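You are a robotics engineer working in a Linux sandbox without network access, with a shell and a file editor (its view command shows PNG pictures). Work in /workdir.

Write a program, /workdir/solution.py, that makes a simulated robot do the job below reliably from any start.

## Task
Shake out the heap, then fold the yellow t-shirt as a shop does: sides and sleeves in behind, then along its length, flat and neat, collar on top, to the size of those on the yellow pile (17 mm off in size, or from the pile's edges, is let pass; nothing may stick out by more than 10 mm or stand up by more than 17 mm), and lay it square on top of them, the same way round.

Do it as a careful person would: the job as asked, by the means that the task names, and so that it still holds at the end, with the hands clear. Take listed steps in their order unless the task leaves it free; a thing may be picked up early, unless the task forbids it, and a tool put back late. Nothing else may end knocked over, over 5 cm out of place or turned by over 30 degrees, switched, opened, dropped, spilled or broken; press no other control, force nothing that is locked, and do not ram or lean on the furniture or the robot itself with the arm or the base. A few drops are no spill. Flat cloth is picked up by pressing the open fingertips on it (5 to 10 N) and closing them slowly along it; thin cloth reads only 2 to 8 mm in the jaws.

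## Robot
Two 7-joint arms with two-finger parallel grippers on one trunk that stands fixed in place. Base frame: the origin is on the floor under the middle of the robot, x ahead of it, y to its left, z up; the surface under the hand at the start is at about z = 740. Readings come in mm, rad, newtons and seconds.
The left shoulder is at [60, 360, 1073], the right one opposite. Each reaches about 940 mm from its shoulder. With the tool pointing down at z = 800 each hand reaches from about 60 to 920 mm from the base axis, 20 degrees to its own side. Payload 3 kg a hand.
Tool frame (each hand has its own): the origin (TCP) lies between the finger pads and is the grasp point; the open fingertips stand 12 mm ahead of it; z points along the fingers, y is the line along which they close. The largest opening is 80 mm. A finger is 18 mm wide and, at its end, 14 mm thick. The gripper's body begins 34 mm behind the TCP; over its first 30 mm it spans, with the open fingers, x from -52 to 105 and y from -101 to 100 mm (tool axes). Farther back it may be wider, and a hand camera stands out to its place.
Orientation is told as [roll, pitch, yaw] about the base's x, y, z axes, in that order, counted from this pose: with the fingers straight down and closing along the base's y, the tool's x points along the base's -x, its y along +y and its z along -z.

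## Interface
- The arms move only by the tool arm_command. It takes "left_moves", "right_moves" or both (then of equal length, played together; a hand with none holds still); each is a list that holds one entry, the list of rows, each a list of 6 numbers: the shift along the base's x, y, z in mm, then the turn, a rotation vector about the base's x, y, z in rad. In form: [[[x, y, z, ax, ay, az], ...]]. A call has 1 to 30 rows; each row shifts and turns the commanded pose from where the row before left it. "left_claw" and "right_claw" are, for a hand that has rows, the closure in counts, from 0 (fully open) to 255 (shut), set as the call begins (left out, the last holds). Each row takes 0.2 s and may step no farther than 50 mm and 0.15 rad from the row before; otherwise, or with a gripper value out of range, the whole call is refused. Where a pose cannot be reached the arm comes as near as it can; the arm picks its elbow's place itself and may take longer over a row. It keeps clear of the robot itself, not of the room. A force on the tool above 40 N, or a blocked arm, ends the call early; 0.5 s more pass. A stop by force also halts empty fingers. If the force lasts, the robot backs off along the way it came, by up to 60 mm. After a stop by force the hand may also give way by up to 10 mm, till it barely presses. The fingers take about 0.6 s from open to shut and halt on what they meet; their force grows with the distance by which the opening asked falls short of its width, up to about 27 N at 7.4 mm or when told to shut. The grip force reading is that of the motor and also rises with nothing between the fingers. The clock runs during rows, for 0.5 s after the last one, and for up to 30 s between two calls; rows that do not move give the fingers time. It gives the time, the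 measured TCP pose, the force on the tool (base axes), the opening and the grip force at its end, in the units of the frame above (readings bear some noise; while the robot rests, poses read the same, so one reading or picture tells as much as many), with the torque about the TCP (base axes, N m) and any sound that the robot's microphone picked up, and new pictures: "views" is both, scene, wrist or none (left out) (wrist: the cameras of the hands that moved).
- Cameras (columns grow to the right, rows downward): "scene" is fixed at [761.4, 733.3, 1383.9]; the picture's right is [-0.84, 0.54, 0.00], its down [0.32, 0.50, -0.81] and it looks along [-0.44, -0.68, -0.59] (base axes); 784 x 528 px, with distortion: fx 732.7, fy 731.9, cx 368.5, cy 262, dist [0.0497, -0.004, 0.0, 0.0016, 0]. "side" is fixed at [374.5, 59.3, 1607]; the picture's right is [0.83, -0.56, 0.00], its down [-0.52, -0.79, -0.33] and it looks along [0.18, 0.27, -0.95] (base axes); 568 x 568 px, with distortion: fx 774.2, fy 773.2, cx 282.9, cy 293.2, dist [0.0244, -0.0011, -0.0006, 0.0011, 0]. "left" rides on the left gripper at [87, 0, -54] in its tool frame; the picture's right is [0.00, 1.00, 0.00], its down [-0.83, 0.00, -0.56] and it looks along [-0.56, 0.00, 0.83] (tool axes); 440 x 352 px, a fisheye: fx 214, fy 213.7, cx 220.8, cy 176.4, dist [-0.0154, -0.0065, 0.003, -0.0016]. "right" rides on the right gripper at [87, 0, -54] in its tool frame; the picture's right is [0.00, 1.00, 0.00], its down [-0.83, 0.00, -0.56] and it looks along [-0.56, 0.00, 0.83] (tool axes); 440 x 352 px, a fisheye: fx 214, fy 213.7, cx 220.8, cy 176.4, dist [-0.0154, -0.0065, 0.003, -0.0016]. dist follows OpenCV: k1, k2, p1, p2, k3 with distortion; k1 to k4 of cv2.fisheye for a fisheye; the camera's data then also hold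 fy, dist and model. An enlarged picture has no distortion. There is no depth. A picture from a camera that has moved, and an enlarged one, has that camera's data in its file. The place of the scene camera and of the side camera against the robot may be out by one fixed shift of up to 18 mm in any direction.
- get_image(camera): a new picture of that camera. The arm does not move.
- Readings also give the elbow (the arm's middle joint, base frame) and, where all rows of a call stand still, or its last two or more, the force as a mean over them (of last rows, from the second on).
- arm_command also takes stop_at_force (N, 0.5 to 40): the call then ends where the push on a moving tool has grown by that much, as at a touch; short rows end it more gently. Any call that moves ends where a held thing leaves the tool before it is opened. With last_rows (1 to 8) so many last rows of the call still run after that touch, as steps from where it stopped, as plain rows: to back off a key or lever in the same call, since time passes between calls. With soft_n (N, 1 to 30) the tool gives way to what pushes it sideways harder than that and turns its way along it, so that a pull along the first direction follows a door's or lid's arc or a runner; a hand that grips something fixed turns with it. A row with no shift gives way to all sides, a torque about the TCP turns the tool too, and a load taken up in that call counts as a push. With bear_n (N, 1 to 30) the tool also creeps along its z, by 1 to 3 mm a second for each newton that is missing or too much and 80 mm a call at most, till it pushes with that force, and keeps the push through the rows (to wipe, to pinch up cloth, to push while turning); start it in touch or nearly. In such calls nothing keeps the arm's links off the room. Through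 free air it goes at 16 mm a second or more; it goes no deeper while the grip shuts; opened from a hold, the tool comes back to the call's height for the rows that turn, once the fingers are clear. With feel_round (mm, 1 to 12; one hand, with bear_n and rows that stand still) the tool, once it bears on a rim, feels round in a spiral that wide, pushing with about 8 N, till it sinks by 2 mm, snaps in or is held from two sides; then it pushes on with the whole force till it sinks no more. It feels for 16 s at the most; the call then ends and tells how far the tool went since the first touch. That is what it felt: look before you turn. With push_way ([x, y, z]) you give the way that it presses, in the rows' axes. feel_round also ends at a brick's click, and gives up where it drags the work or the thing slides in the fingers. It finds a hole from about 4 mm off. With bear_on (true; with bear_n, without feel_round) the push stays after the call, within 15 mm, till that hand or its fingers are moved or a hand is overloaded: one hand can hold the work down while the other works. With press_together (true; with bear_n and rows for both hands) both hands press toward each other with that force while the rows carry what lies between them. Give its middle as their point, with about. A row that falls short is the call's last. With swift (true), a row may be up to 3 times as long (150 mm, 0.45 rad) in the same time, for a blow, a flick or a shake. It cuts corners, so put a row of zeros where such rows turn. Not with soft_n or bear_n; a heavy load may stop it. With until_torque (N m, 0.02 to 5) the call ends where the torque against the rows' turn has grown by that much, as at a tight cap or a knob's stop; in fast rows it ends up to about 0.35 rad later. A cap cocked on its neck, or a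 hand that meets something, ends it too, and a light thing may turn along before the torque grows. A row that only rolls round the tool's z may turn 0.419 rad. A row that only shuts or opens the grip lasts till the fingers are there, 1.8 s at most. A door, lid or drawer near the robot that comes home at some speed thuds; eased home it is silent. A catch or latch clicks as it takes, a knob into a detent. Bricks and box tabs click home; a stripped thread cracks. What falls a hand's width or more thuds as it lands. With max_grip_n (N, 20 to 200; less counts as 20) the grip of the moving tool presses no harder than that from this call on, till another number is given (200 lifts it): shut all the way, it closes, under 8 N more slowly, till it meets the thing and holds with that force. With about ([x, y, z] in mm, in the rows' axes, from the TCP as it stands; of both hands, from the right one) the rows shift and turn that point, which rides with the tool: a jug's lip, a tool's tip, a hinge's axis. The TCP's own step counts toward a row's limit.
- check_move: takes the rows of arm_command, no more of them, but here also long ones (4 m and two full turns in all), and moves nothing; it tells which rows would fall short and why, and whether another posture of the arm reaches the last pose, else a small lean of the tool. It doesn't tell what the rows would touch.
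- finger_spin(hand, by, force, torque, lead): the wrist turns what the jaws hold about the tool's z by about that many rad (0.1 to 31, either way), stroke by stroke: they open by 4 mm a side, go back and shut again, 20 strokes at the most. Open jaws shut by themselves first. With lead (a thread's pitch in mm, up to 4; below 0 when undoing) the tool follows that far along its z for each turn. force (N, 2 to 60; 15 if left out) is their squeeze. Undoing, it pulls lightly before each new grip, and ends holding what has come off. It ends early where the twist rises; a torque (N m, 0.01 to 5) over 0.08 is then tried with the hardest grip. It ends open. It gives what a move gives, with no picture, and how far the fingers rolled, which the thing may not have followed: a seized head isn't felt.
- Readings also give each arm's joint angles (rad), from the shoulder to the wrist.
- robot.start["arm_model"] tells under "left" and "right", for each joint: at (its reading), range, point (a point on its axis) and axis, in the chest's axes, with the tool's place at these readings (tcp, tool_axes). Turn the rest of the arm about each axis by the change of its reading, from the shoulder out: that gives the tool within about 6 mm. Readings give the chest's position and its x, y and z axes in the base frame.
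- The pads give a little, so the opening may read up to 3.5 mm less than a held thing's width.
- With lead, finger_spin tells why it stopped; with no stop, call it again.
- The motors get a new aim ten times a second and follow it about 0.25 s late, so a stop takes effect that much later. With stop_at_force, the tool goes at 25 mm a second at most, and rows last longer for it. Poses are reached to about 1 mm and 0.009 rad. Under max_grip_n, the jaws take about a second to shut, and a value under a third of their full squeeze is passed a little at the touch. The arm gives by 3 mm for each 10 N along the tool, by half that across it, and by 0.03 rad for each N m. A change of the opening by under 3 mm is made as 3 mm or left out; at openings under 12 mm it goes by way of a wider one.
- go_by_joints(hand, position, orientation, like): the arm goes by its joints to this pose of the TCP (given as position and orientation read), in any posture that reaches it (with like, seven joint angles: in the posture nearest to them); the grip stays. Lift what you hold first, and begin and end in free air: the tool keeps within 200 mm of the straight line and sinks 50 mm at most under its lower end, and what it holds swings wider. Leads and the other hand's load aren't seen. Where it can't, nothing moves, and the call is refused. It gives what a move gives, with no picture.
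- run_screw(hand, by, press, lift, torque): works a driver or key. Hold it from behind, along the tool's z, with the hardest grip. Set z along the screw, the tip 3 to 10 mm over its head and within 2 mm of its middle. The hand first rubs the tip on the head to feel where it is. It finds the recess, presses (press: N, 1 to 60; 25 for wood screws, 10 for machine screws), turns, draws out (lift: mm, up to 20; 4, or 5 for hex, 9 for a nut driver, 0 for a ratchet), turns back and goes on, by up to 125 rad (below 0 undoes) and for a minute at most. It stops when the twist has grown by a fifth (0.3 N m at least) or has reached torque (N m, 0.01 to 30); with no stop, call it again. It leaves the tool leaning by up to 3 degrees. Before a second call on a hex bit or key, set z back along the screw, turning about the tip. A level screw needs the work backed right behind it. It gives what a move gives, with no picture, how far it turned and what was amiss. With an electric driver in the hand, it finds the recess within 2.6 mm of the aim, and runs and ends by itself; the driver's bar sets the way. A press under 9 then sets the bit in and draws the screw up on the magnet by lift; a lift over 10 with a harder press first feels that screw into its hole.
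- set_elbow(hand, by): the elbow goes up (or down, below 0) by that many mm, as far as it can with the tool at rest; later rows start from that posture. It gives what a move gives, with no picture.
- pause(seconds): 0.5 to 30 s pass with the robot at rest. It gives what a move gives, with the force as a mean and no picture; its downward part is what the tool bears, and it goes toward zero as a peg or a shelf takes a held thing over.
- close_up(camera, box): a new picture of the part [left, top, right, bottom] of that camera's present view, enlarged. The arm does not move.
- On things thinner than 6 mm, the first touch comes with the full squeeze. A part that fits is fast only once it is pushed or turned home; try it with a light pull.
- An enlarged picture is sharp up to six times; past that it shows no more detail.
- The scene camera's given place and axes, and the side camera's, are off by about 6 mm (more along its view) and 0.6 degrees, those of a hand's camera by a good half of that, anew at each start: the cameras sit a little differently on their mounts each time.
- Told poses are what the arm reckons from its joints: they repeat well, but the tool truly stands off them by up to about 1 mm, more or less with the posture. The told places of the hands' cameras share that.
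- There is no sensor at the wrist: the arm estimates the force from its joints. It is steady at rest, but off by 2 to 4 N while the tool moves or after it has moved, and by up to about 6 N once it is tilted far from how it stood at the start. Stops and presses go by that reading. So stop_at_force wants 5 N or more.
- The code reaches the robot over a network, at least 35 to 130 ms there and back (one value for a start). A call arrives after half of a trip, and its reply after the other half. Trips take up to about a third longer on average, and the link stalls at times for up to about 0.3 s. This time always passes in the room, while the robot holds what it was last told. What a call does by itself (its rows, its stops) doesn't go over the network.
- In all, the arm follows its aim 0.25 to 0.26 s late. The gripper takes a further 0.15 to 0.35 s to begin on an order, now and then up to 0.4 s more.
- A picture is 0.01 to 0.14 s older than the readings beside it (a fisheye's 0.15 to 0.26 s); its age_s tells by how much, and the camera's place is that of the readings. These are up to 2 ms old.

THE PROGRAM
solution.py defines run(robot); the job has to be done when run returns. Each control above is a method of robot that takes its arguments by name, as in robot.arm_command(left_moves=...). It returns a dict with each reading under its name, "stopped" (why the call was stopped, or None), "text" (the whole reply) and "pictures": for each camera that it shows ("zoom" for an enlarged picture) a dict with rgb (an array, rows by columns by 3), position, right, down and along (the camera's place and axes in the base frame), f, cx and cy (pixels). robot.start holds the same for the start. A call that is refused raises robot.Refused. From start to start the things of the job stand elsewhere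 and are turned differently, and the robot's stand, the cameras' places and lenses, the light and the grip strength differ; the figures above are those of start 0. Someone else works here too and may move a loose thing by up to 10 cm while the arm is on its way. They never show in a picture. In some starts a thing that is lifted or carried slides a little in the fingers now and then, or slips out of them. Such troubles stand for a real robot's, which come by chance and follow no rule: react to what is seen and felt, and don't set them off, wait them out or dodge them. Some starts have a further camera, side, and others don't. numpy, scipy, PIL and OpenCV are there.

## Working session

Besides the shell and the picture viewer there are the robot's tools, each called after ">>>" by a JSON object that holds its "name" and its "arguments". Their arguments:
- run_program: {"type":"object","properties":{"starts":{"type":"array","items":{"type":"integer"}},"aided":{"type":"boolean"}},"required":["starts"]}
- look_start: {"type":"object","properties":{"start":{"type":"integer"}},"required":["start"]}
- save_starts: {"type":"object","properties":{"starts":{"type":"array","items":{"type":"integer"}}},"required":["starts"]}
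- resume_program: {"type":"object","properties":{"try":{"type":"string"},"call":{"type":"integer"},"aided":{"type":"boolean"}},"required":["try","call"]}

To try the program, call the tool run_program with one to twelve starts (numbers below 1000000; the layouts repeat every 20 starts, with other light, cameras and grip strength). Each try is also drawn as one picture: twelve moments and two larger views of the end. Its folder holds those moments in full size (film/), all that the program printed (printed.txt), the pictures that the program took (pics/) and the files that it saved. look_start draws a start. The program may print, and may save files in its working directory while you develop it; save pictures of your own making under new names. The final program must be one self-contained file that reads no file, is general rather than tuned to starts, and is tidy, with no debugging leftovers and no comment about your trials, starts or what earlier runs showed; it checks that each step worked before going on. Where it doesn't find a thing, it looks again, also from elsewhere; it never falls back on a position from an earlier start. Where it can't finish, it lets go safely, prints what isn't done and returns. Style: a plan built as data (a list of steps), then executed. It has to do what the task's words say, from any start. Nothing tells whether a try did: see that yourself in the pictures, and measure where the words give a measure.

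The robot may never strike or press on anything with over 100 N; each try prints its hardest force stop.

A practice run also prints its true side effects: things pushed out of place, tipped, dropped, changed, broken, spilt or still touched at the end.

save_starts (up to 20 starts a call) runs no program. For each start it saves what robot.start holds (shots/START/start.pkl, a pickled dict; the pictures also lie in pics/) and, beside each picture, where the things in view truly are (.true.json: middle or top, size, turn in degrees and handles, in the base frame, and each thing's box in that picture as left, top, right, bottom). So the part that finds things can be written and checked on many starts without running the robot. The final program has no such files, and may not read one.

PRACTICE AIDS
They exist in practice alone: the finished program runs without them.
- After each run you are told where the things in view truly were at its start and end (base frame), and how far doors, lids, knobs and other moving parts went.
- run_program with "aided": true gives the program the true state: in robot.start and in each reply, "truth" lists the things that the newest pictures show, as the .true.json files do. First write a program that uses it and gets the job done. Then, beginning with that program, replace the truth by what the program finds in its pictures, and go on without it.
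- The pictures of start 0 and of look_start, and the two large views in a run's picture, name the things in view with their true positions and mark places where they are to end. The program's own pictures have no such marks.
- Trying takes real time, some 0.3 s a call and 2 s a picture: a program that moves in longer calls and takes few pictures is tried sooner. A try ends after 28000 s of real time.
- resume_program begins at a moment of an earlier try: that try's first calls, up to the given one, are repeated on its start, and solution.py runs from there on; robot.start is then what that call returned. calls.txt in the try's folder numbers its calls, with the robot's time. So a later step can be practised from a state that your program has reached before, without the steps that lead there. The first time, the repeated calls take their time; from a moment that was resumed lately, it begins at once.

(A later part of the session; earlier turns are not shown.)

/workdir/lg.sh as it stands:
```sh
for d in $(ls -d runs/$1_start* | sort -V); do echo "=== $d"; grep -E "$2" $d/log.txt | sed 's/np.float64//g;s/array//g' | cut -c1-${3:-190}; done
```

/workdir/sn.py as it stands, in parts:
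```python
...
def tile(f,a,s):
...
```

>>> {"name": "run_program", "arguments": {"starts": [0,1,2,3,4,7,8,10,11,12,14,18], "aided": true}}

```text
start 0: the program ran to its end; ended at 601 s after 288 calls; force stops 0; side effects: child tee is still touched; picture: runs/025_start0/film.png
truly, at the start (base frame, mm): yellow t-shirt middle [595.0, 261.0, 767.0], its own corners (two of the hem, then the upper outer ends) [[605.0, 256.0, 741.0], [572.0, 305.0, 741.0], [550.0, 339.0, 742.0], [645.0, 184.0, 741.0]], the middle of its top edge [599.0, 369.0, 743.0], 25% lying open; folded yellow t-shirt middle [695.0, 14.0, 771.0], turned -60.0 degrees
truly, at the end (base frame, mm): yellow t-shirt middle [553.0, 313.0, 1050.0], its own corners (two of the hem, then the upper outer ends) [[450.0, 189.0, 859.0], [608.0, 430.0, 847.0], [687.0, 551.0, 1128.0], [458.0, 158.0, 1144.0]], the middle of its top edge [588.0, 305.0, 1145.0], 18% lying open

start 1: the program ran to its end; ended at 305 s after 145 calls; force stops 0; side effects: none; picture: runs/025_start1/film.png
truly, at the start (base frame, mm): yellow t-shirt middle [599.0, 285.0, 767.0], its own corners (two of the hem, then the upper outer ends) [[604.0, 294.0, 741.0], [554.0, 263.0, 741.0], [519.0, 244.0, 742.0], [679.0, 331.0, 741.0]], the middle of its top edge [492.0, 294.0, 743.0], 24% lying open; folded yellow t-shirt middle [657.0, -64.0, 771.0], turned -93.0 degrees; folded yellow t-shirt middle [667.0, -64.0, 750.0], turned -96.0 degrees
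truly, at the end (base frame, mm): yellow t-shirt middle [648.0, -69.0, 794.0], its own corners (two of the hem, then the upper outer ends) [[726.0, -30.0, 796.0], [711.0, -123.0, 795.0], [675.0, -103.0, 787.0], [677.0, -27.0, 793.0]], the middle of its top edge [762.0, -68.0, 783.0], 28% lying open; folded yellow t-shirt middle [657.0, -64.0, 771.0], turned -93.0 degrees; folded yellow t-shirt middle [667.0, -64.0, 750.0], turned -96.0 degrees

start 2: the program ran to its end; ended at 295 s after 145 calls; force stops 0; side effects: none; picture: runs/025_start2/film.png
truly, at the start (base frame, mm): yellow t-shirt middle [601.0, 281.0, 767.0], its own corners (two of the hem, then the upper outer ends) [[608.0, 289.0, 741.0], [552.0, 271.0, 741.0], [514.0, 259.0, 742.0], [689.0, 308.0, 741.0]], the middle of its top edge [499.0, 314.0, 743.0], 24% lying open; folded yellow t-shirt middle [620.0, 41.0, 771.0], turned -99.0 degrees; folded yellow t-shirt middle [630.0, 37.0, 750.0], turned -101.0 degrees
truly, at the end (base frame, mm): yellow t-shirt middle [617.0, 37.0, 794.0], its own corners (two of the hem, then the upper outer ends) [[718.0, 61.0, 790.0], [680.0, -39.0, 790.0], [619.0, 11.0, 786.0], [657.0, 90.0, 793.0]], the middle of its top edge [729.0, 27.0, 784.0], 27% lying open; folded yellow t-shirt middle [621.0, 37.0, 771.0], turned -98.0 degrees; folded yellow t-shirt middle [631.0, 34.0, 750.0], turned -101.0 degrees

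start 3: the program ran to its end; ended at 292 s after 145 calls; force stops 0; side effects: none; picture: runs/025_start3/film.png
truly, at the start (base frame, mm): yellow t-shirt middle [596.0, 288.0, 767.0], its own corners (two of the hem, then the upper outer ends) [[599.0, 298.0, 741.0], [558.0, 255.0, 741.0], [530.0, 227.0, 742.0], [661.0, 353.0, 741.0]], the middle of its top edge [490.0, 268.0, 743.0], 25% lying open; folded yellow t-shirt middle [568.0, -47.0, 771.0], turned -83.0 degrees; folded yellow t-shirt middle [580.0, -38.0, 750.0], turned -86.0 degrees
truly, at the end (base frame, mm): yellow t-shirt middle [558.0, -52.0, 796.0], its own corners (two of the hem, then the upper outer ends) [[639.0, 31.0, 783.0], [624.0, -90.0, 785.0], [595.0, -92.0, 794.0], [564.0, -4.0, 801.0]], the middle of its top edge [672.0, -9.0, 783.0], 29% lying open; folded yellow t-shirt middle [568.0, -47.0, 771.0], turned -83.0 degrees; folded yellow t-shirt middle [580.0, -38.0, 750.0], turned -86.0 degrees

start 4: the program ran to its end; ended at 308 s after 145 calls; force stops 0; side effects: none; picture: runs/025_start4/film.png
truly, at the start (base frame, mm): yellow t-shirt middle [586.0, 258.0, 767.0], its own corners (two of the hem, then the upper outer ends) [[592.0, 249.0, 741.0], [590.0, 308.0, 741.0], [590.0, 348.0, 742.0], [587.0, 166.0, 741.0]], the middle of its top edge [647.0, 347.0, 743.0], 24% lying open; folded yellow t-shirt middle [569.0, -55.0, 771.0], turned -77.0 degrees; folded yellow t-shirt middle [579.0, -43.0, 750.0], turned -79.0 degrees
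truly, at the end (base frame, mm): yellow t-shirt middle [553.0, -60.0, 794.0], its own corners (two of the hem, then the upper outer ends) [[629.0, 17.0, 785.0], [671.0, -80.0, 793.0], [568.0, -81.0, 787.0], [561.0, -34.0, 792.0]], the middle of its top edge [660.0, -45.0, 789.0], 26% lying open; folded yellow t-shirt middle [568.0, -55.0, 771.0], turned -77.0 degrees; folded yellow t-shirt middle [579.0, -43.0, 750.0], turned -79.0 degrees

start 7: the program ran to its end; ended at 516 s after 251 calls; force stops 0; side effects: child tee is still touched; picture: runs/025_start7/film.png
truly, at the start (base frame, mm): yellow t-shirt middle [575.0, 272.0, 768.0], its own corners (two of the hem, then the upper outer ends) [[513.0, 249.0, 742.0], [589.0, 197.0, 742.0], [629.0, 193.0, 741.0], [490.0, 312.0, 741.0]], the middle of its top edge [667.0, 315.0, 742.0], 20% lying open; folded yellow t-shirt middle [689.0, -18.0, 771.0], turned -100.0 degrees; folded yellow t-shirt middle [699.0, -21.0, 750.0], turned -103.0 degrees
truly, at the end (base frame, mm): yellow t-shirt middle [468.0, 389.0, 747.0], its own corners (two of the hem, then the upper outer ends) [[731.0, 417.0, 742.0], [545.0, 151.0, 745.0], [297.0, 215.0, 762.0], [526.0, 643.0, 767.0]], the middle of its top edge [454.0, 391.0, 746.0], 71% lying open

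start 8: the program ran to its end; ended at 302 s after 145 calls; force stops 0; side effects: none; picture: runs/025_start8/film.png
truly, at the start (base frame, mm): yellow t-shirt middle [602.0, 277.0, 767.0], its own corners (two of the hem, then the upper outer ends) [[611.0, 283.0, 741.0], [552.0, 278.0, 741.0], [512.0, 276.0, 742.0], [694.0, 283.0, 741.0]], the middle of its top edge [510.0, 333.0, 743.0], 24% lying open; folded yellow t-shirt middle [582.0, -11.0, 771.0], turned -115.0 degrees; folded yellow t-shirt middle [591.0, -6.0, 750.0], turned -118.0 degrees
truly, at the end (base frame, mm): yellow t-shirt middle [575.0, -7.0, 795.0], its own corners (two of the hem, then the upper outer ends) [[666.0, -8.0, 787.0], [609.0, -91.0, 798.0], [566.0, -21.0, 787.0], [626.0, 30.0, 794.0]], the middle of its top edge [685.0, -49.0, 783.0], 27% lying open; folded yellow t-shirt middle [580.0, -9.0, 771.0], turned -115.0 degrees; folded yellow t-shirt middle [589.0, -5.0, 750.0], turned -118.0 degrees

start 10: the program ran to its end; ended at 591 s after 255 calls; force stops 0; side effects: child tee is still touched; picture: runs/025_start10/film.png
truly, at the start (base frame, mm): yellow t-shirt middle [577.0, 268.0, 768.0], its own corners (two of the hem, then the upper outer ends) [[531.0, 221.0, 742.0], [622.0, 205.0, 742.0], [660.0, 219.0, 741.0], [483.0, 268.0, 741.0]], the middle of its top edge [643.0, 346.0, 742.0], 20% lying open; folded yellow t-shirt middle [737.0, 36.0, 771.0], turned -93.0 degrees; folded yellow t-shirt middle [747.0, 36.0, 750.0], turned -96.0 degrees
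truly, at the end (base frame, mm): yellow t-shirt middle [476.0, 292.0, 1038.0], its own corners (two of the hem, then the upper outer ends) [[482.0, 301.0, 810.0], [505.0, 308.0, 951.0], [479.0, 272.0, 1295.0], [483.0, 253.0, 854.0]], the middle of its top edge [533.0, 290.0, 1106.0], 10% lying open

start 11: the program ran to its end; ended at 299 s after 145 calls; force stops 0; side effects: none; picture: runs/025_start11/film.png
truly, at the start (base frame, mm): yellow t-shirt middle [568.0, 278.0, 767.0], its own corners (two of the hem, then the upper outer ends) [[558.0, 275.0, 741.0], [615.0, 262.0, 741.0], [654.0, 252.0, 742.0], [479.0, 301.0, 741.0]], the middle of its top edge [639.0, 197.0, 743.0], 25% lying open; folded yellow t-shirt middle [702.0, -45.0, 771.0], turned -83.0 degrees
truly, at the end (base frame, mm): yellow t-shirt middle [696.0, -49.0, 796.0], its own corners (two of the hem, then the upper outer ends) [[770.0, 13.0, 783.0], [775.0, -102.0, 788.0], [737.0, -102.0, 795.0], [713.0, 5.0, 796.0]], the middle of its top edge [806.0, -18.0, 783.0], 29% lying open; folded yellow t-shirt middle [702.0, -45.0, 771.0], turned -83.0 degrees; folded yellow t-shirt middle [714.0, -36.0, 750.0], turned -86.0 degrees

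start 12: the program ran to its end; ended at 293 s after 145 calls; force stops 0; side effects: none; picture: runs/025_start12/film.png
truly, at the start (base frame, mm): yellow t-shirt middle [568.0, 277.0, 767.0], its own corners (two of the hem, then the upper outer ends) [[558.0, 274.0, 741.0], [616.0, 264.0, 741.0], [655.0, 255.0, 742.0], [478.0, 296.0, 741.0]], the middle of its top edge [643.0, 200.0, 743.0], 24% lying open; folded yellow t-shirt middle [710.0, -38.0, 771.0], turned -66.0 degrees
truly, at the end (base frame, mm): yellow t-shirt middle [698.0, -40.0, 795.0], its own corners (two of the hem, then the upper outer ends) [[757.0, 29.0, 788.0], [790.0, -44.0, 791.0], [731.0, -55.0, 791.0], [698.0, -31.0, 790.0]], the middle of its top edge [801.0, 5.0, 783.0], 27% lying open; folded yellow t-shirt middle [710.0, -38.0, 771.0], turned -66.0 degrees; folded yellow t-shirt middle [717.0, -31.0, 750.0], turned -69.0 degrees

start 14: the program ran to its end; ended at 288 s after 145 calls; force stops 0; side effects: none; picture: runs/025_start14/film.png
truly, at the start (base frame, mm): yellow t-shirt middle [575.0, 288.0, 767.0], its own corners (two of the hem, then the upper outer ends) [[565.0, 293.0, 741.0], [599.0, 245.0, 741.0], [621.0, 212.0, 742.0], [523.0, 365.0, 741.0]], the middle of its top edge [573.0, 181.0, 743.0], 24% lying open; folded yellow t-shirt middle [633.0, -37.0, 771.0], turned -83.0 degrees; folded yellow t-shirt middle [644.0, -27.0, 750.0], turned -86.0 degrees
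truly, at the end (base frame, mm): yellow t-shirt middle [623.0, -50.0, 795.0], its own corners (two of the hem, then the upper outer ends) [[708.0, 12.0, 786.0], [691.0, -89.0, 790.0], [677.0, -94.0, 801.0], [643.0, -13.0, 798.0]], the middle of its top edge [739.0, -25.0, 784.0], 28% lying open; folded yellow t-shirt middle [633.0, -37.0, 771.0], turned -83.0 degrees; folded yellow t-shirt middle [644.0, -27.0, 750.0], turned -86.0 degrees

start 18: the program ran to its end; ended at 347 s after 170 calls; force stops 0; side effects: none; picture: runs/025_start18/film.png
truly, at the start (base frame, mm): yellow t-shirt middle [579.0, 291.0, 767.0], its own corners (two of the hem, then the upper outer ends) [[572.0, 299.0, 741.0], [589.0, 243.0, 741.0], [599.0, 204.0, 742.0], [555.0, 380.0, 741.0]], the middle of its top edge [543.0, 190.0, 743.0], 24% lying open; folded yellow t-shirt middle [691.0, -46.0, 771.0], turned -95.0 degrees; folded yellow t-shirt middle [701.0, -48.0, 750.0], turned -98.0 degrees
truly, at the end (base frame, mm): yellow t-shirt middle [678.0, -42.0, 795.0], its own corners (two of the hem, then the upper outer ends) [[782.0, -2.0, 787.0], [763.0, -78.0, 786.0], [720.0, -15.0, 790.0], [692.0, -9.0, 793.0]], the middle of its top edge [789.0, -43.0, 783.0], 26% lying open; folded yellow t-shirt middle [691.0, -46.0, 771.0], turned -95.0 degrees; folded yellow t-shirt middle [701.0, -48.0, 750.0], turned -98.0 degrees
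```

```bash
cd /workdir; sh lg.sh 025 'layout|MOVE|Could|Trying|packet |final|TRUE|WALL|FACE|stopped|Trace' 170 | awk '/MOVE/{printf "%s ",$2; next}{print}'; M=shirt python3 sn.py 025 6 1.15 'packet|end' all 0 300 0 300
```

```text
=== runs/025_start0
layout 0 {}
hang spread trail_hem lay_flat FACE False 0.022 truth False
SNAP 12 packet call 113 wall 2367 {'lies_open': 0.26, 'top_z': 783.0}
packet in strip frame [-97.  231.3] [ 88.5 460.1] crease 218 collar 450
packet 186 229 [91. 90. 90. 92. 93. 92. 89. 79.] [92. 92. 91. 89. 89. 88. 86. 82.]
final [ -94.8 -114. ] [115.5 116. ] sides [102.  94.]
TRUE END corners [[-83.0, -95.0], [89.0, -98.0], [93.0, 105.0], [-74.0, 102.0]] neck [ 22.1 106.2] top 813.0 mid z 794.0
Could not check: something sticks out.
take_off hang spread spread  [195 9s] t=386.6 stopped in row 7 (left hand): the force on the tool changed by as much as was asked; the c |l [ 390  634 1187] F[ 0 -4  0] o4.7 |r [ 390  202 1190] F[0 
trail_hem trail_hem hang spread hang spread trail_hem WALL
=== runs/025_start1
layout 1 {'lay': (16, 16, 45, 46, 10, 16)}
hang spread trail_hem lay_flat FACE False 0.014 truth False
SNAP 12 packet call 113 wall 2719 {'lies_open': 0.26, 'top_z': 785.0}
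packet in strip frame [-103.5  214. ] [ 90.3 428. ] crease 193 collar 425
packet 194 214 [86. 85. 85. 87. 90. 91. 90. 86.] [100. 102.  95.  87.  84.  84.  81.  79.]
final [ -88.5 -116.6] [106.2 107.9] sides [101.  87.]
TRUE END corners [[92.0, -107.0], [89.0, 99.0], [-75.0, 109.0], [-87.0, -97.0]] neck [ -1.5 105.1] top 814.0 mid z 794.0
=== runs/025_start2
layout 2 {}
hang spread trail_hem lay_flat FACE False 0.021 truth False
SNAP 12 packet call 113 wall 2726 {'lies_open': 0.25, 'top_z': 780.0}
packet in strip frame [-92. 230.] [ 88.3 446.3] crease 204 collar 436
packet 180 216 [84. 84. 86. 87. 89. 88. 87. 75.] [89. 89. 86. 84. 84. 83. 84. 76.]
final [ -94.9 -112.8] [ 96.3 111.2] sides [91. 90.]
TRUE END corners [[85.0, -97.0], [85.0, 107.0], [-93.0, 99.0], [-80.0, -102.0]] neck [ -5.1 108.3] top 812.0 mid z 794.0
=== runs/025_start3
layout 3 {'lay': (16, 16, 45, 46, 10, 16)}
hang spread trail_hem lay_flat FACE False 0.02 truth False
SNAP 12 packet call 113 wall 2627 {'lies_open': 0.24, 'top_z': 790.0}
packet in strip frame [-101.7  221.4] [ 89.7 437.3] crease 202 collar 434
packet 191 216 [81. 83. 84. 86. 88. 89. 88. 81.] [ 92. 102.  84.  82.  85.  85.  84.  81.]
final [ -97.4 -115.1] [105.4 113.4] sides [103.  92.]
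TRUE END corners [[-80.0, -102.0], [105.0, -87.0], [94.0, 105.0], [-91.0, 100.0]] neck [-25.  107.9] top 817.0 mid z 796.0
=== runs/025_start4
layout 4 {}
hang spread trail_hem  [43 64s] t=102.8 stopped in row 9 (right hand): the force on the tool changed by as much as was asked; the  |l [ 684  544 1129] F[-2 -2  0] o3.5 |r [ 447  153 1129] F[1 
lay_flat FACE False 0.022 truth False
SNAP 12 packet call 113 wall 2718 {'lies_open': 0.26, 'top_z': 784.0}
packet in strip frame [-86.9 224.6] [ 91.3 445.9] crease 203 collar 435
packet 178 221 [88. 89. 90. 89. 86. 84. 83. 86.] [88. 88. 86. 84. 85. 84. 86. 84.]
final [ -87.7 -121.2] [99.3 98.9] sides [90. 87.]
TRUE END corners [[-93.0, -104.0], [79.0, -110.0], [90.0, 85.0], [-78.0, 85.0]] neck [11.  91.9] top 814.0 mid z 794.0
=== runs/025_start7
layout 7 {}
hang spread hang spread trail_hem lay_flat FACE False 0.016 truth False
SNAP 14 packet call 139 wall 3035 {'lies_open': 0.26, 'top_z': 782.0}
packet in strip frame [-100.4  226.5] [ 93.8 448.1] crease 208 collar 440
packet 194 222 [91. 90. 91. 91. 90. 96. 97. 82.] [85. 86. 87. 89. 90. 91. 92. 96.]
final [-102.1 -119.5] [110.8 105.8] sides [97. 95.]
TRUE END corners [[78.0, -104.0], [70.0, 102.0], [-101.0, 78.0], [-83.0, -109.0]] neck [ -7.7 101.2] top 815.0 mid z 795.0
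Could not check: something sticks out.
take_off hang spread trail_hem  [222 11s] t=445.9 stopped in row 8 (right hand): the force on the tool changed by as much as was asked; the  |l [ 645  515 1130] F[-1 -2  0] o3.4 |r [ 465  186 1127] F[ 
trail_hem trail_hem WALL
=== runs/025_start8
layout 8 {'lay': (16, 16, 45, 46, 10, 16), 'hhalf': 78}
hang spread trail_hem lay_flat FACE False 0.022 truth False
SNAP 12 packet call 113 wall 2742 {'lies_open': 0.25, 'top_z': 783.0}
packet in strip frame [-97.3 224. ] [ 92. 439.] crease 209 collar 441
packet 189 215 [91. 91. 88. 87. 88. 88. 87. 86.] [98. 95. 91. 87. 85. 83. 81. 81.]
final [ -95.2 -113. ] [ 98.7 111.1] sides [91. 91.]
TRUE END corners [[93.0, -95.0], [72.0, 113.0], [-95.0, 106.0], [-86.0, -97.0]] neck [ -8.1 112.1] top 815.0 mid z 795.0
=== runs/025_start10
layout 10 {'lay': (16, 16, 45, 46, 10, 16)}
hang spread hang spread lay_flat trail_hem  [82 55s] t=190.9 stopped in row 9 (right hand): the force on the tool changed by as much as was asked; the  |l [ 634  493 1126] F[-1 -1  1] o7.0 |r [ 469  207 1130] F[3 
spread  [98 15s] t=231.0 stopped in row 7 (left hand): the force on the tool changed by as much as was asked; the c |l [ 390  583 1189] F[ 0 -3  1] o3.5 |r [ 390  183 1190] F[ 0
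hang Trying again: the shirt could not be lifted
hang spread trail_hem trail_hem  [164 16s] t=384.6 stopped in row 9 (right hand): the force on the tool changed by as much as was asked; the  |l [ 661  541 1128] F[-2 -2  0] o4.5 |r [ 441  160 1129] F[2
hang spread Could not shake the shirt out and lay it face down: the shirt did not come to lie flat.
hang spread spread  [231 11s] t=541.6 stopped in row 7 (left hand): the force on the tool changed by as much as was asked; the c |l [ 390  587 1190] F[ 0 -4  0] o4.2 |r [ 389  183 1189] F[0
spread Trying again: a hand could not get over the cloth
hang WALL
=== runs/025_start11
layout 11 {'hhalf': 78}
hang spread  [29 63s] t=61.2 stopped in row 7 (left hand): the force on the tool changed by as much as was asked; the c |l [ 390  588 1189] F[ 0 -5  1] o6.9 |r [ 389  147 1189] F[0 4
trail_hem  [43 66s] t=94.6 stopped in row 7 (left hand): the force on the tool changed by as much as was asked; the c |l [ 680  535 1129] F[-2 -4  1] o6.9 |r [ 452  160 1130] F[2 4
lay_flat FACE False 0.023 truth False
SNAP 12 packet call 113 wall 2835 {'lies_open': 0.25, 'top_z': 784.0}
packet in strip frame [-91.4 219.3] [ 92.  430.5] crease 200 collar 432
packet 183 211 [83. 83. 84. 85. 88. 88. 89. 85.] [91. 92. 87. 84. 83. 82. 83. 84.]
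final [-100.6 -112.2] [100.7 105.1] sides [97. 91.]
TRUE END corners [[-81.0, -103.0], [89.0, -101.0], [91.0, 107.0], [-104.0, 84.0]] neck [-14.1 106.5] top 816.0 mid z 796.0
=== runs/025_start12
layout 12 {'hhalf': 78}
hang spread trail_hem lay_flat FACE False 0.024 truth False
SNAP 12 packet call 113 wall 2546 {'lies_open': 0.25, 'top_z': 785.0}
packet in strip frame [-91.1 225.7] [ 86.8 437.4] crease 206 collar 438
packet 178 212 [88. 86. 87. 88. 88. 87. 82. 72.] [88. 90. 87. 84. 82. 82. 84. 85.]
final [ -95.3 -116.9] [ 95.7 106.7] sides [92. 91.]
TRUE END corners [[-91.0, -99.0], [78.0, -103.0], [85.0, 101.0], [-82.0, 97.0]] neck [ -2.3 100.6] top 815.0 mid z 795.0
=== runs/025_start14
layout 14 {}
hang spread trail_hem lay_flat FACE False 0.014 truth False
SNAP 12 packet call 113 wall 2629 {'lies_open': 0.25, 'top_z': 787.0}
packet in strip frame [-102.5  217.6] [ 93.6 434.1] crease 204 collar 436
packet 196 217 [81. 82. 84. 86. 88. 90. 92. 91.] [ 95. 103.  95.  84.  84.  82.  81.  80.]
final [ -87.8 -119.5] [106.5 111.4] sides [103.  87.]
TRUE END corners [[-78.0, -103.0], [93.0, -109.0], [96.0, 100.0], [-89.0, 100.0]] neck [  1.  106.7] top 817.0 mid z 795.0
=== runs/025_start18
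layout 18 {'lay': (16, 16, 45, 46, 10, 16), 'hhalf': 78}
hang spread hang spread trail_hem lay_flat FACE False 0.018 truth False
SNAP 14 packet call 138 wall 2975 {'lies_open': 0.26, 'top_z': 783.0}
packet in strip frame [-92.5 223. ] [ 93.5 442. ] crease 208 collar 440
packet 186 219 [84. 84. 87. 89. 91. 91. 92. 87.] [92. 91. 88. 89. 88. 87. 87. 86.]
final [-100.7 -119.5] [ 92.7 110.1] sides [88. 91.]
TRUE END corners [[-75.0, -107.0], [89.0, -102.0], [78.0, 99.0], [-98.0, 82.0]] neck [-11.5  97.4] top 816.0 mid z 795.0
(1044, 1566, 3)
```

View /workdir/tmp/m.png

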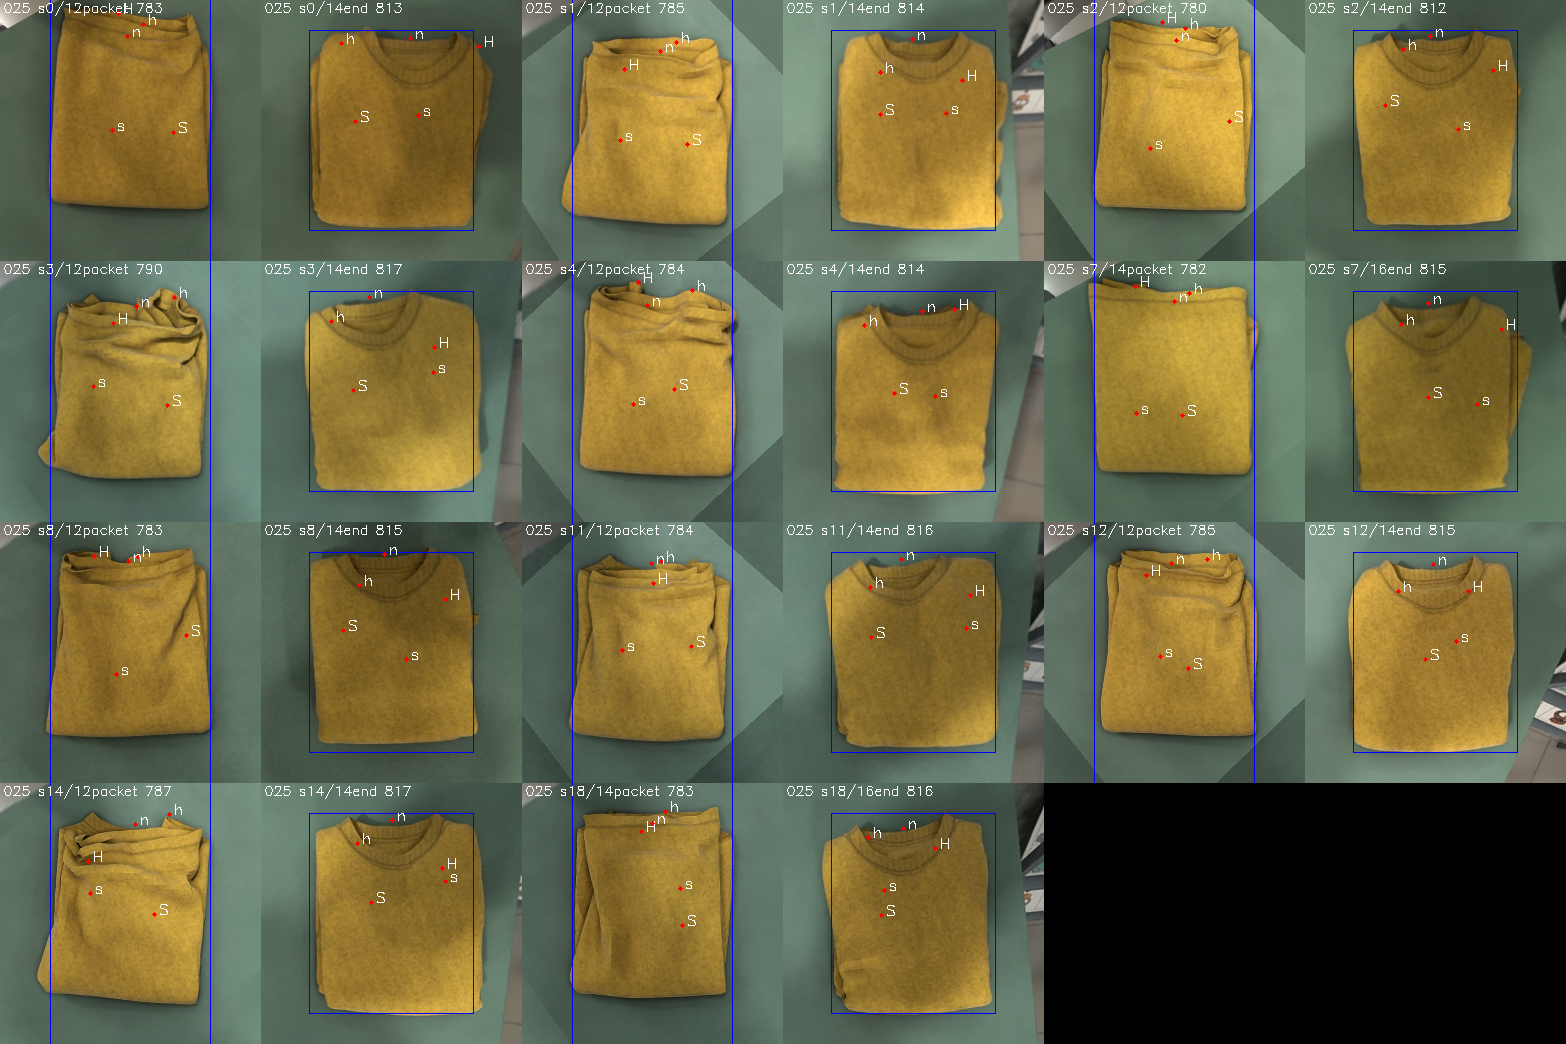

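```bash
cd /workdir && python3 sn.py 025 7 2.8 u 10 && sh lg.sh 025 'SNAP.* u |MOVE|hem\?|flat\?|Trying|stopped|reach' 230 | sed -n '/start10$/,/start11$/p'
```

```text
(666, 1701, 3)
=== runs/025_start10
SNAP 3 u call 12 wall 40 {'lies_open': 0.2, 'top_z': 813.0}
MOVE hang [670.8 350.6]
SNAP 4 u call 23 wall 482 {'lies_open': 0.39, 'top_z': 787.0}
MOVE spread [526.5 650.9] [445.5 211.5]
SNAP 5 u call 37 wall 919 {'lies_open': 0.43, 'top_z': 781.0}
MOVE hang [439.9 507.6]
SNAP 6 u call 48 wall 1249 {'lies_open': 0.39, 'top_z': 796.0}
hem? [412.8 435. ] -12 332 [0.9 0.  0.1 0.2] 0.015
MOVE spread [517.9 636.4] [445.4 221.7]
SNAP 7 u call 62 wall 1636 {'lies_open': 0.52, 'top_z': 780.0}
hem? [500.1 294.3] 59 278 [0.1 0.3 0.1 0.3] 0.129
MOVE lay_flat [401.8 370.1] [612.7 245.6]
SNAP 8 u call 76 wall 2050 {'lies_open': 0.64, 'top_z': 777.0}
hem? [706.4 275.1] 156 260 [0.4 0.1 0.1 0.2] 0.097
MOVE trail_hem [577.5 516.1] [358.9 326.8]
 [82 55s] t=190.9 stopped in row 9 (right hand): the force on the tool changed by as much as was asked; the  |l [ 634  493 1126] F[-1 -1  1] o7.0 |r [ 469  207 1130] F[3 3 0] o4.0
SNAP 9 u call 90 wall 2535 {'lies_open': 0.57, 'top_z': 777.0}
hem? [681.8 378.4] 169 257 [0.1 0.1 0.2 0.2] 0.029
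hem? [586.8 548.8] -110 252 [0.2 0.2 0.1 0.1] 0.006
hem? [385.6 447.6] -29 333 [0.2 0.2 0.6 0.5] 0.006
MOVE spread [660.2 255.1] [303.  302.8]
 [93 5s] t=215.5  right hand out of reach, : row 11 (row 11: the arm would meet the other arm; short by 22.0 mm and 0.017 rad) right joints allow a turn about the tool |r [278 299 894] F[0 0 0] o79.5
 [98 15s] t=231.0 stopped in row 7 (left hand): the force on the tool changed by as much as was asked; the c |l [ 390  583 1189] F[ 0 -3  1] o3.5 |r [ 390  183 1190] F[ 0  3 -1] o2.5
SNAP 10 u call 106 wall 2718 {'lies_open': 0.82, 'top_z': 775.0}
flat? [470.2 593. ] -95 0.47 0.57
MOVE hang [241.9 310.4]
 [110 12s] t=258.0 ] left hand out of reach, : row 3 (row 3: the arm would meet the robot's body; short by 27.0 mm and 0.017 rad)  |l [257 316 866] F[1 2 0] o4.2
 [111 5s] t=258.8 ] left hand out of reach, : row 1 (row 1: the arm would meet the robot's body; short by 28.0 mm and 0.017 rad)  |l [257 316 866] F[1 2 0] o4.2
 [112 5s] t=259.6 ] left hand out of reach, : row 1 (row 1: the arm would meet the robot's body; short by 28.0 mm and 0.035 rad)  |l [257 316 866] F[1 2 0] o4.2
 [113 5s] t=260.4 ] left hand out of reach, : row 1 (row 1: the arm would meet the robot's body; short by 28.0 mm and 0.035 rad)  |l [257 316 866] F[1 2 0] o4.2
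Trying again: the shirt could not be lifted
SNAP 11 u call 119 wall 2796 {'lies_open': 0.78, 'top_z': 774.0}
flat? [421.1 161.3] 95 0.54 0.63
MOVE hang [576.8 565.4]
SNAP 12 u call 130 wall 2917 {'lies_open': 0.41, 'top_z': 795.0}
MOVE spread [514.9 634.5] [464.  207.5]
SNAP 13 u call 144 wall 3057 {'lies_open': 0.62, 'top_z': 775.0}
hem? [498.7 586.6] -57 289 [0.4 0.5 0.  0. ] 0.127
MOVE trail_hem [642.6 450.9] [386.9 284.1]
SNAP 14 u call 158 wall 3188 {'lies_open': 0.47, 'top_z': 778.0}
hem? [438.4 298.2] 98 304 [0.7 0.7 0.5 0.5] 0.019
hem? [624.3 432.9] 162 233 [0.2 0.4 0.2 0.1] 0.15
MOVE trail_hem [479.8 609.4] [289.8 273.6]
 [164 16s] t=384.6 stopped in row 9 (right hand): the force on the tool changed by as much as was asked; the  |l [ 661  541 1128] F[-2 -2  0] o4.5 |r [ 441  160 1129] F[2 5 0] o3.2
SNAP 15 u call 172 wall 3328 {'lies_open': 0.49, 'top_z': 782.0}
hem? [449.5 303.3] 105 327 [0.8 0.9 0.6 0.6] 0.013
hem? [615.4 475.1] 176 254 [0.4 0.3 0.2 0.2] 0.004
MOVE hang [638.5 468.4]
SNAP 16 u call 183 wall 3435 {'lies_open': 0.36, 'top_z': 782.0}
MOVE spread [531.2 626.2] [408.9 248.1]
SNAP 17 u call 200 wall 3597 {'lies_open': 0.43, 'top_z': 780.0}
MOVE hang [631.1 644.2]
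SNAP 18 u call 211 wall 3676 {'lies_open': 0.4, 'top_z': 790.0}
MOVE spread [509.6 639.9] [493.6 199.5]
SNAP 19 u call 225 wall 3804 {'lies_open': 0.55, 'top_z': 781.0}
MOVE spread [589.1 684.3] [368.8 394.7]
 [231 11s] t=541.6 stopped in row 7 (left hand): the force on the tool changed by as much as was asked; the c |l [ 390  587 1190] F[ 0 -4  0] o4.2 |r [ 389  183 1189] F[0 4 0] o4.0
SNAP 20 u call 239 wall 3940 {'lies_open': 0.73, 'top_z': 779.0}
MOVE spread [579.8 568.5] [306.4 443.3]
 [242 3s] t=565.3  right hand out of reach, : row 12 (row 12: the arm would meet the other arm; short by 12.0 mm and 0.017 rad) right joints allow a turn about the tool |r [288 360 901] F[0 1 2] o80.0
 [243 2s] t=567.0  right hand out of reach, : row 1 (row 1: the arm would meet the other arm; short by 10.0 mm and 0.017 rad) right joints allow a turn about the tool's |r [287 379 897] F[1 1 1] o80.0
 [244 1s] t=567.8  right hand out of reach, : row 1 (row 1: the arm would meet the other arm; short by 39.0 mm and 0.052 rad) right joints allow a turn about the tool's |r [287 379 897] F[1 1 1] o80.0
 [245 1s] t=568.6  right hand out of reach, : row 1 (row 1: the arm would meet the other arm; short by 39.0 mm and 0.052 rad) right joints allow a turn about the tool's |r [287 379 897] F[1 1 1] o80.0
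Trying again: a hand could not get over the cloth
SNAP 21 u call 251 wall 3960 {'lies_open': 0.73, 'top_z': 779.0}
MOVE hang [605.7 150.1]
=== runs/025_start11
```

View /workdir/tmp/m.png

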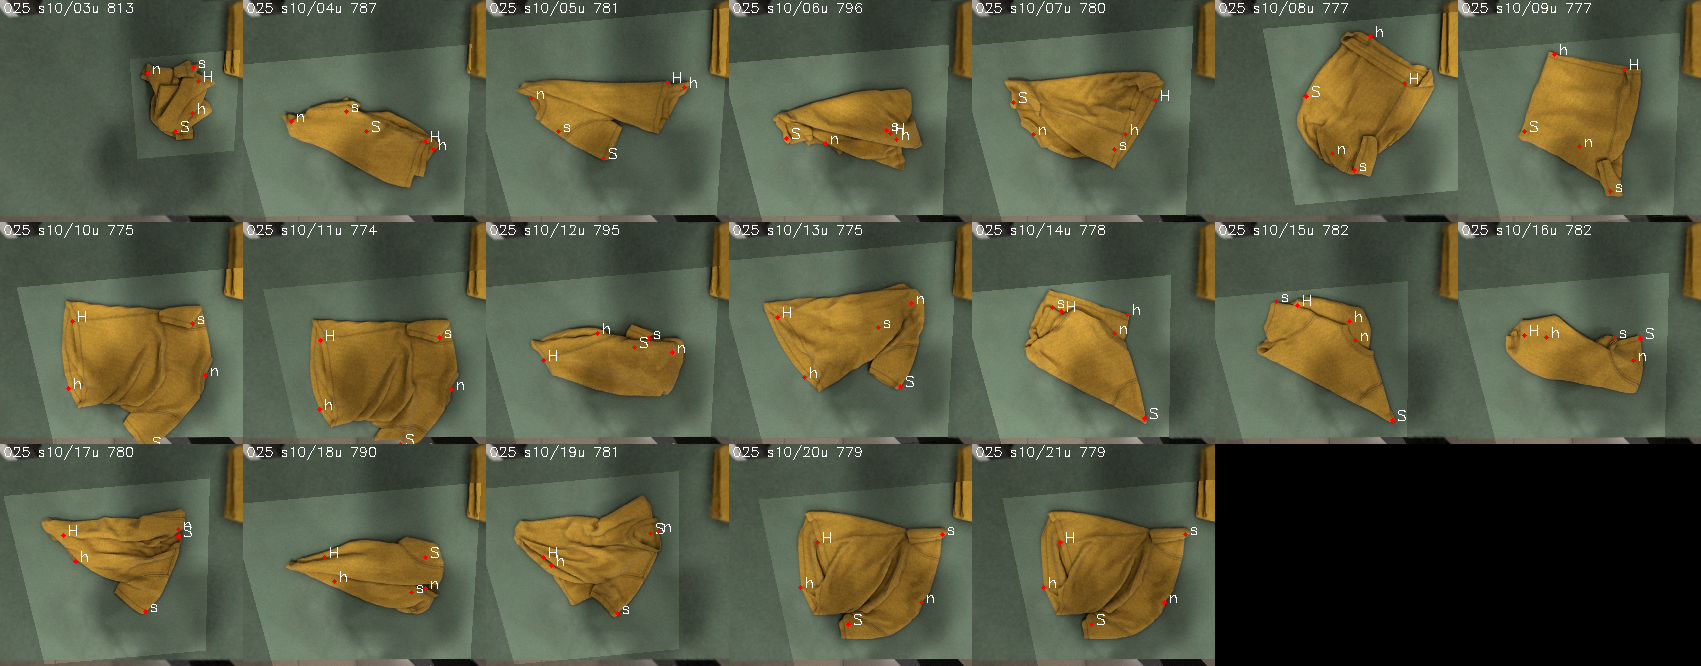

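```bash
cd /workdir && python3 sn.py 025 8 3.1 u 0,7,18 && for s in 0 7 18; do grep -E 'SNAP.* u |MOVE|hem\?|flat\?|Trying|reach' runs/025_start$s/log.txt | sed 's/call.*//' | cut -c1-100 | tr '\n' ';' | sed 's/SNAP/\n/g'; echo; done
```

```text
(1000, 1760, 3)

 3 u ;hem? [664.7 262.9] -166 217 [0.2 0.2 0.5 0.1] -0.007;MOVE hang [690.8 157.4];
 4 u ;hem? [429.  549.5] -26 316 [1.  1.  0.8 0.7] 0.022;MOVE spread [500.5 690.5] [456.7 245.9];
 5 u ;hem? [494.1 625.5] -61 301 [0.6 0.8 0.9 0.9] 0.009;hem? [343.9 438.4] -8 231 [0.9 0.9 0.  0.3] 0.025;MOVE trail_hem [622.6 699.1] [326.8 322.1];
 6 u ;hem? [708.3 283.7] 152 324 [0. 0. 0. 0.] 0.121;MOVE lay_flat [764.9 421.3] [626.  158.3];
 7 u ;flat? [698.6 274.5] 151 0.92 1.0;
 15 u ;MOVE take_off;
 16 u ;hem? [585.2 507.3] 166 227 [0.  0.2 0.7 0. ] 0.256;hem? [484.7 607.1] -56 214 [0.1 0.4 0.3 0.1] 0.052;MOVE hang [575.8 666. ];
 17 u ;MOVE spread [520.9 657.9] [445.3 217.5];
 18 u ;hem? [543.9 609.7] -84 233 [0.2 0.2 0.1 0.1] 0.015;hem? [485.9 253. ] 62 316 [0.  0.  0.3 0.4] -0.0;MOVE spread [607.7 626.5] [345.9 326.5];
 19 u ;hem? [517.  240.1] 77 238 [0.2 0.1 0.2 0.2] 0.154;hem? [509.3 616.8] -77 241 [0.  0.1 0.1 0. ] 0.014;MOVE trail_hem [390.4 589.2] [616.3 205.5];
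 20 u ;MOVE trail_hem [502.7 615.8] [631.6 153. ];
 21 u ;hem? [680.1 286.1] 147 304 [0.1 0.1 0.1 0. ] 0.029;MOVE hang [762.2 412.2];
 22 u ;hem? [446.6 322.7] 80 224 [0.2 0.2 0.2 0.2] 0.033;MOVE spread [515.2 659.6] [380.3 311.8];
 23 u ;hem? [630.7 331.8] 175 331 [0.1 0.1 0.6 0.4] 0.003;MOVE hang [388.2 458.2];
 24 u ;MOVE spread [530.8 659.2] [440.7 261.7];
 25 u ;hem? [500.8 251.6] 90 346 [0.  0.  0.1 0.1] 0.006;hem? [322.6 405.5] 1 312 [0.  0.  0.1 0.1] 0.161;MOVE trail_hem [605.9 662.5] [602.7 231.5];

 3 u ;MOVE hang [693.9 303.6];
 4 u ;MOVE spread [523.8 619. ] [459.7 200.1];
 5 u ;hem? [521.2 529.9] -39 285 [0.9 1.  0.  0.4] 0.032;MOVE hang [430.8 430.2];
 6 u ;MOVE spread [514.8 606.4] [520.8 202.8];
 7 u ;MOVE trail_hem [627.4 610.5] [267.6 318.8];
 8 u ;flat? [687.5 273.7] 151 0.73 0.73;hem? [682.4 275.9] 150 316 [0. 0. 0. 0.] 0.132;MOVE lay_flat [740.5 409.9] [598.1 156.6];
 9 u ;flat? [691.8 278.1] 153 1.0 1.0;
 17 u ;MOVE take_off;
 18 u ;MOVE hang [389.5 239.3];
 19 u ;MOVE spread [524.3 644.3] [461.1 251.6];
 20 u ;hem? [469.2 158.4] 77 334 [0.2 0.4 0.2 0.2] 0.012;hem? [518. 528.] -94 291 [0.1 0.1 0.  0.1] 0.12;MOVE trail_hem [305.5 196.4] [640.1 133.5];
 21 u ;flat? [720.6 270.1] 161 0.53 0.6;hem? [678.5 279. ] 145 331 [0.2 0.2 0.2 0.2] 0.0;MOVE trail_hem [772.5 408.3] [317.1 206.6];
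 22 u ;MOVE trail_hem [676.5 375. ] [311.6 180.9];

 3 u ;MOVE hang [520.2 416. ];
 4 u ;MOVE spread [522.4 610.1] [568.1 155.6];
 5 u ;MOVE hang [446.8 378.7];
 6 u ;MOVE spread [531.9 614.5] [577.6 196.7];
 7 u ;MOVE trail_hem [342.6 498.7] [564.7 149.5];
 8 u ;flat? [692.9 275.6] 147 0.73 0.83;hem? [693.4 277. ] 146 308 [0.1 0.1 0.1 0. ] 0.176;MOVE lay_flat [756.3 401.3] [601.9 169.9];
 9 u ;flat? [705.6 260.1] 148 0.91 0.99;
```

View /workdir/tmp/m.png

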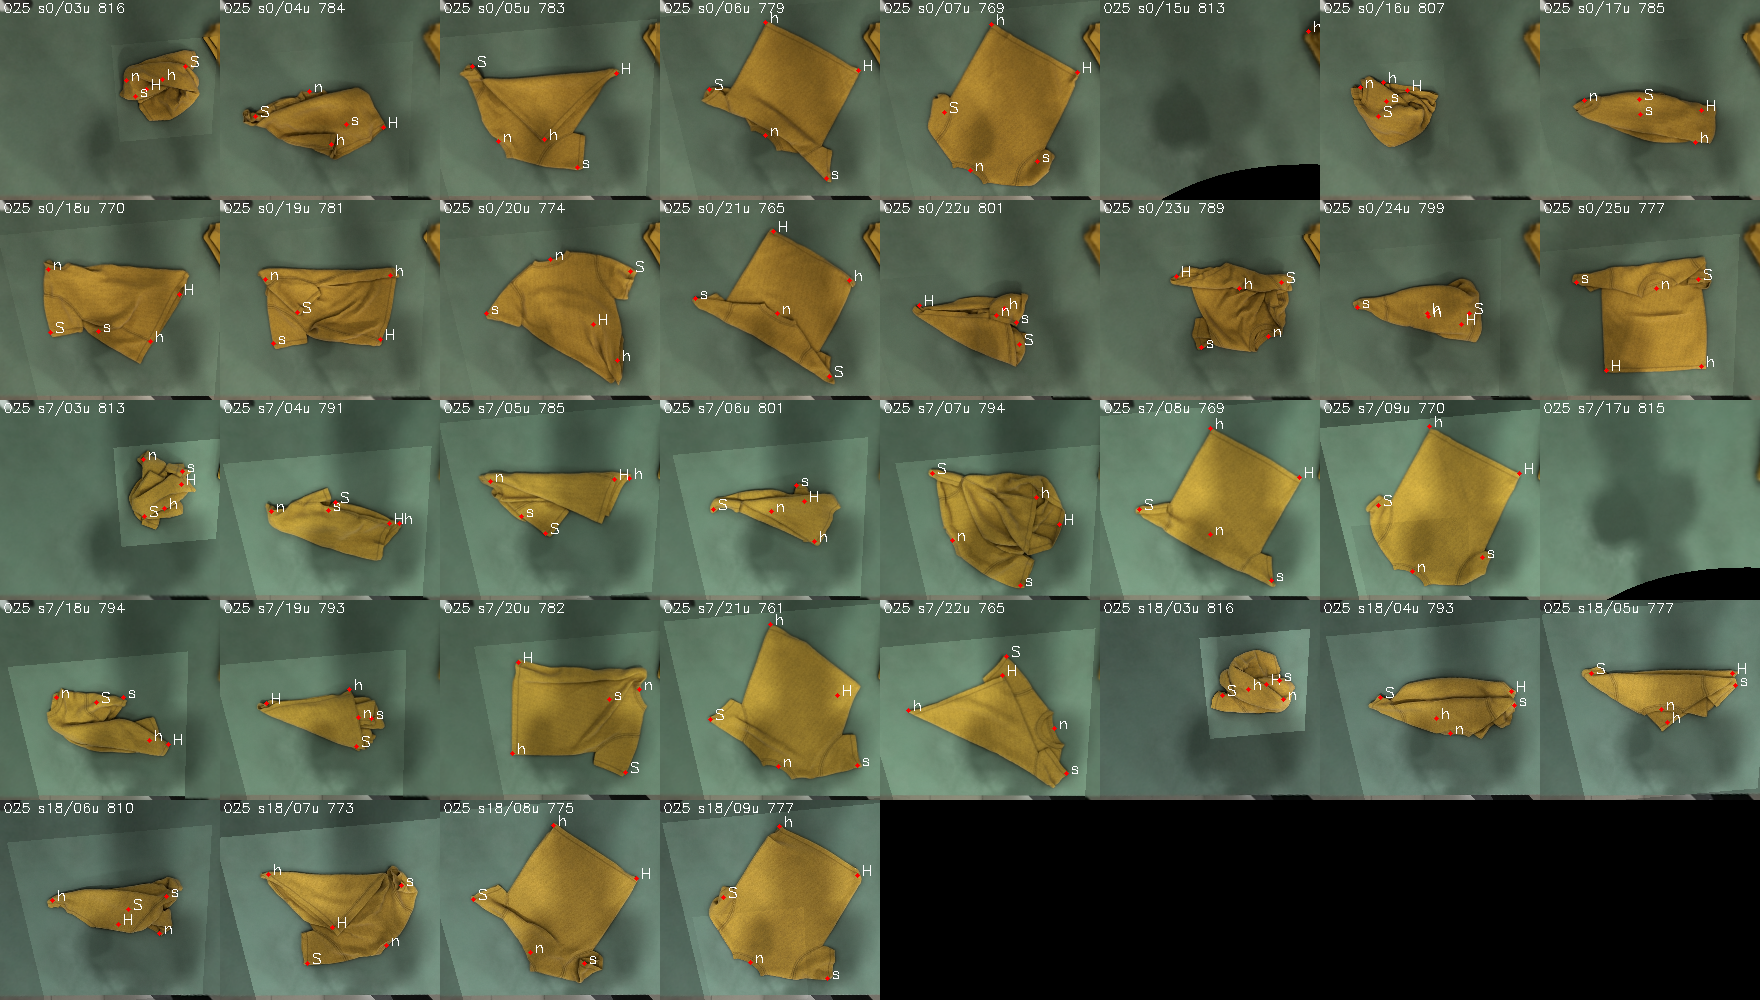

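```bash
cd /workdir && python3 - <<'E'
import cv2,glob,numpy as np
T=[]
for s in (0,7,1,14,2,12,8,4):
    f=[x for x in sorted(glob.glob(f'runs/025_start{s}/pics/*scene.png')) if '000_' not in x][0]
    im=cv2.imread(f); b,g,rr=np.moveaxis(im.astype(float),-1,0)
    m=((rr-b)>.36*(rr+b))&(rr>g)&(rr>50); n,l,st,c=cv2.connectedComponentsWithStats(m.astype('u1'))
    ys,xs=np.nonzero(np.isin(l,1+np.flatnonzero(st[1:,4]>800))); x,y=xs.mean(),ys.mean(); z=1.9
    t=cv2.warpAffine(im,np.array([[z,0,200-z*x],[0,z,220-z*y]]),(400,440),flags=cv2.INTER_CUBIC); cv2.putText(t,str(s),(5,20),0,.6,(255,255,255),1); T.append(t)
cv2.imwrite('tmp/m.png',np.vstack([np.hstack(T[i:i+4]) for i in range(0,len(T),4)]))
E
O=tmp/m2.png python3 - <<'E'
import sys; sys.argv=['','025','3','0.8','xx']
src=open('/workdir/sn.py').read().split('runs=sorted')[0]
import os; os.chdir('/workdir'); exec(src)
T=[tile(f'runs/025_start{s}/snap_{k}u.pkl',a,0.8) for s,k,a in((0,'21',[330,830,60,560]),(10,'10',[230,730,180,680]),(0,'18',[230,730,160,660]))]
cv2.imwrite('tmp/m2.png',np.hstack(T))
E
```

```text
<stdin>:7: RuntimeWarning: Mean of empty slice.
numpy/_core/_methods.py:144: RuntimeWarning: invalid value encountered in scalar divide
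  ret = ret.dtype.type(ret / rcount)
```

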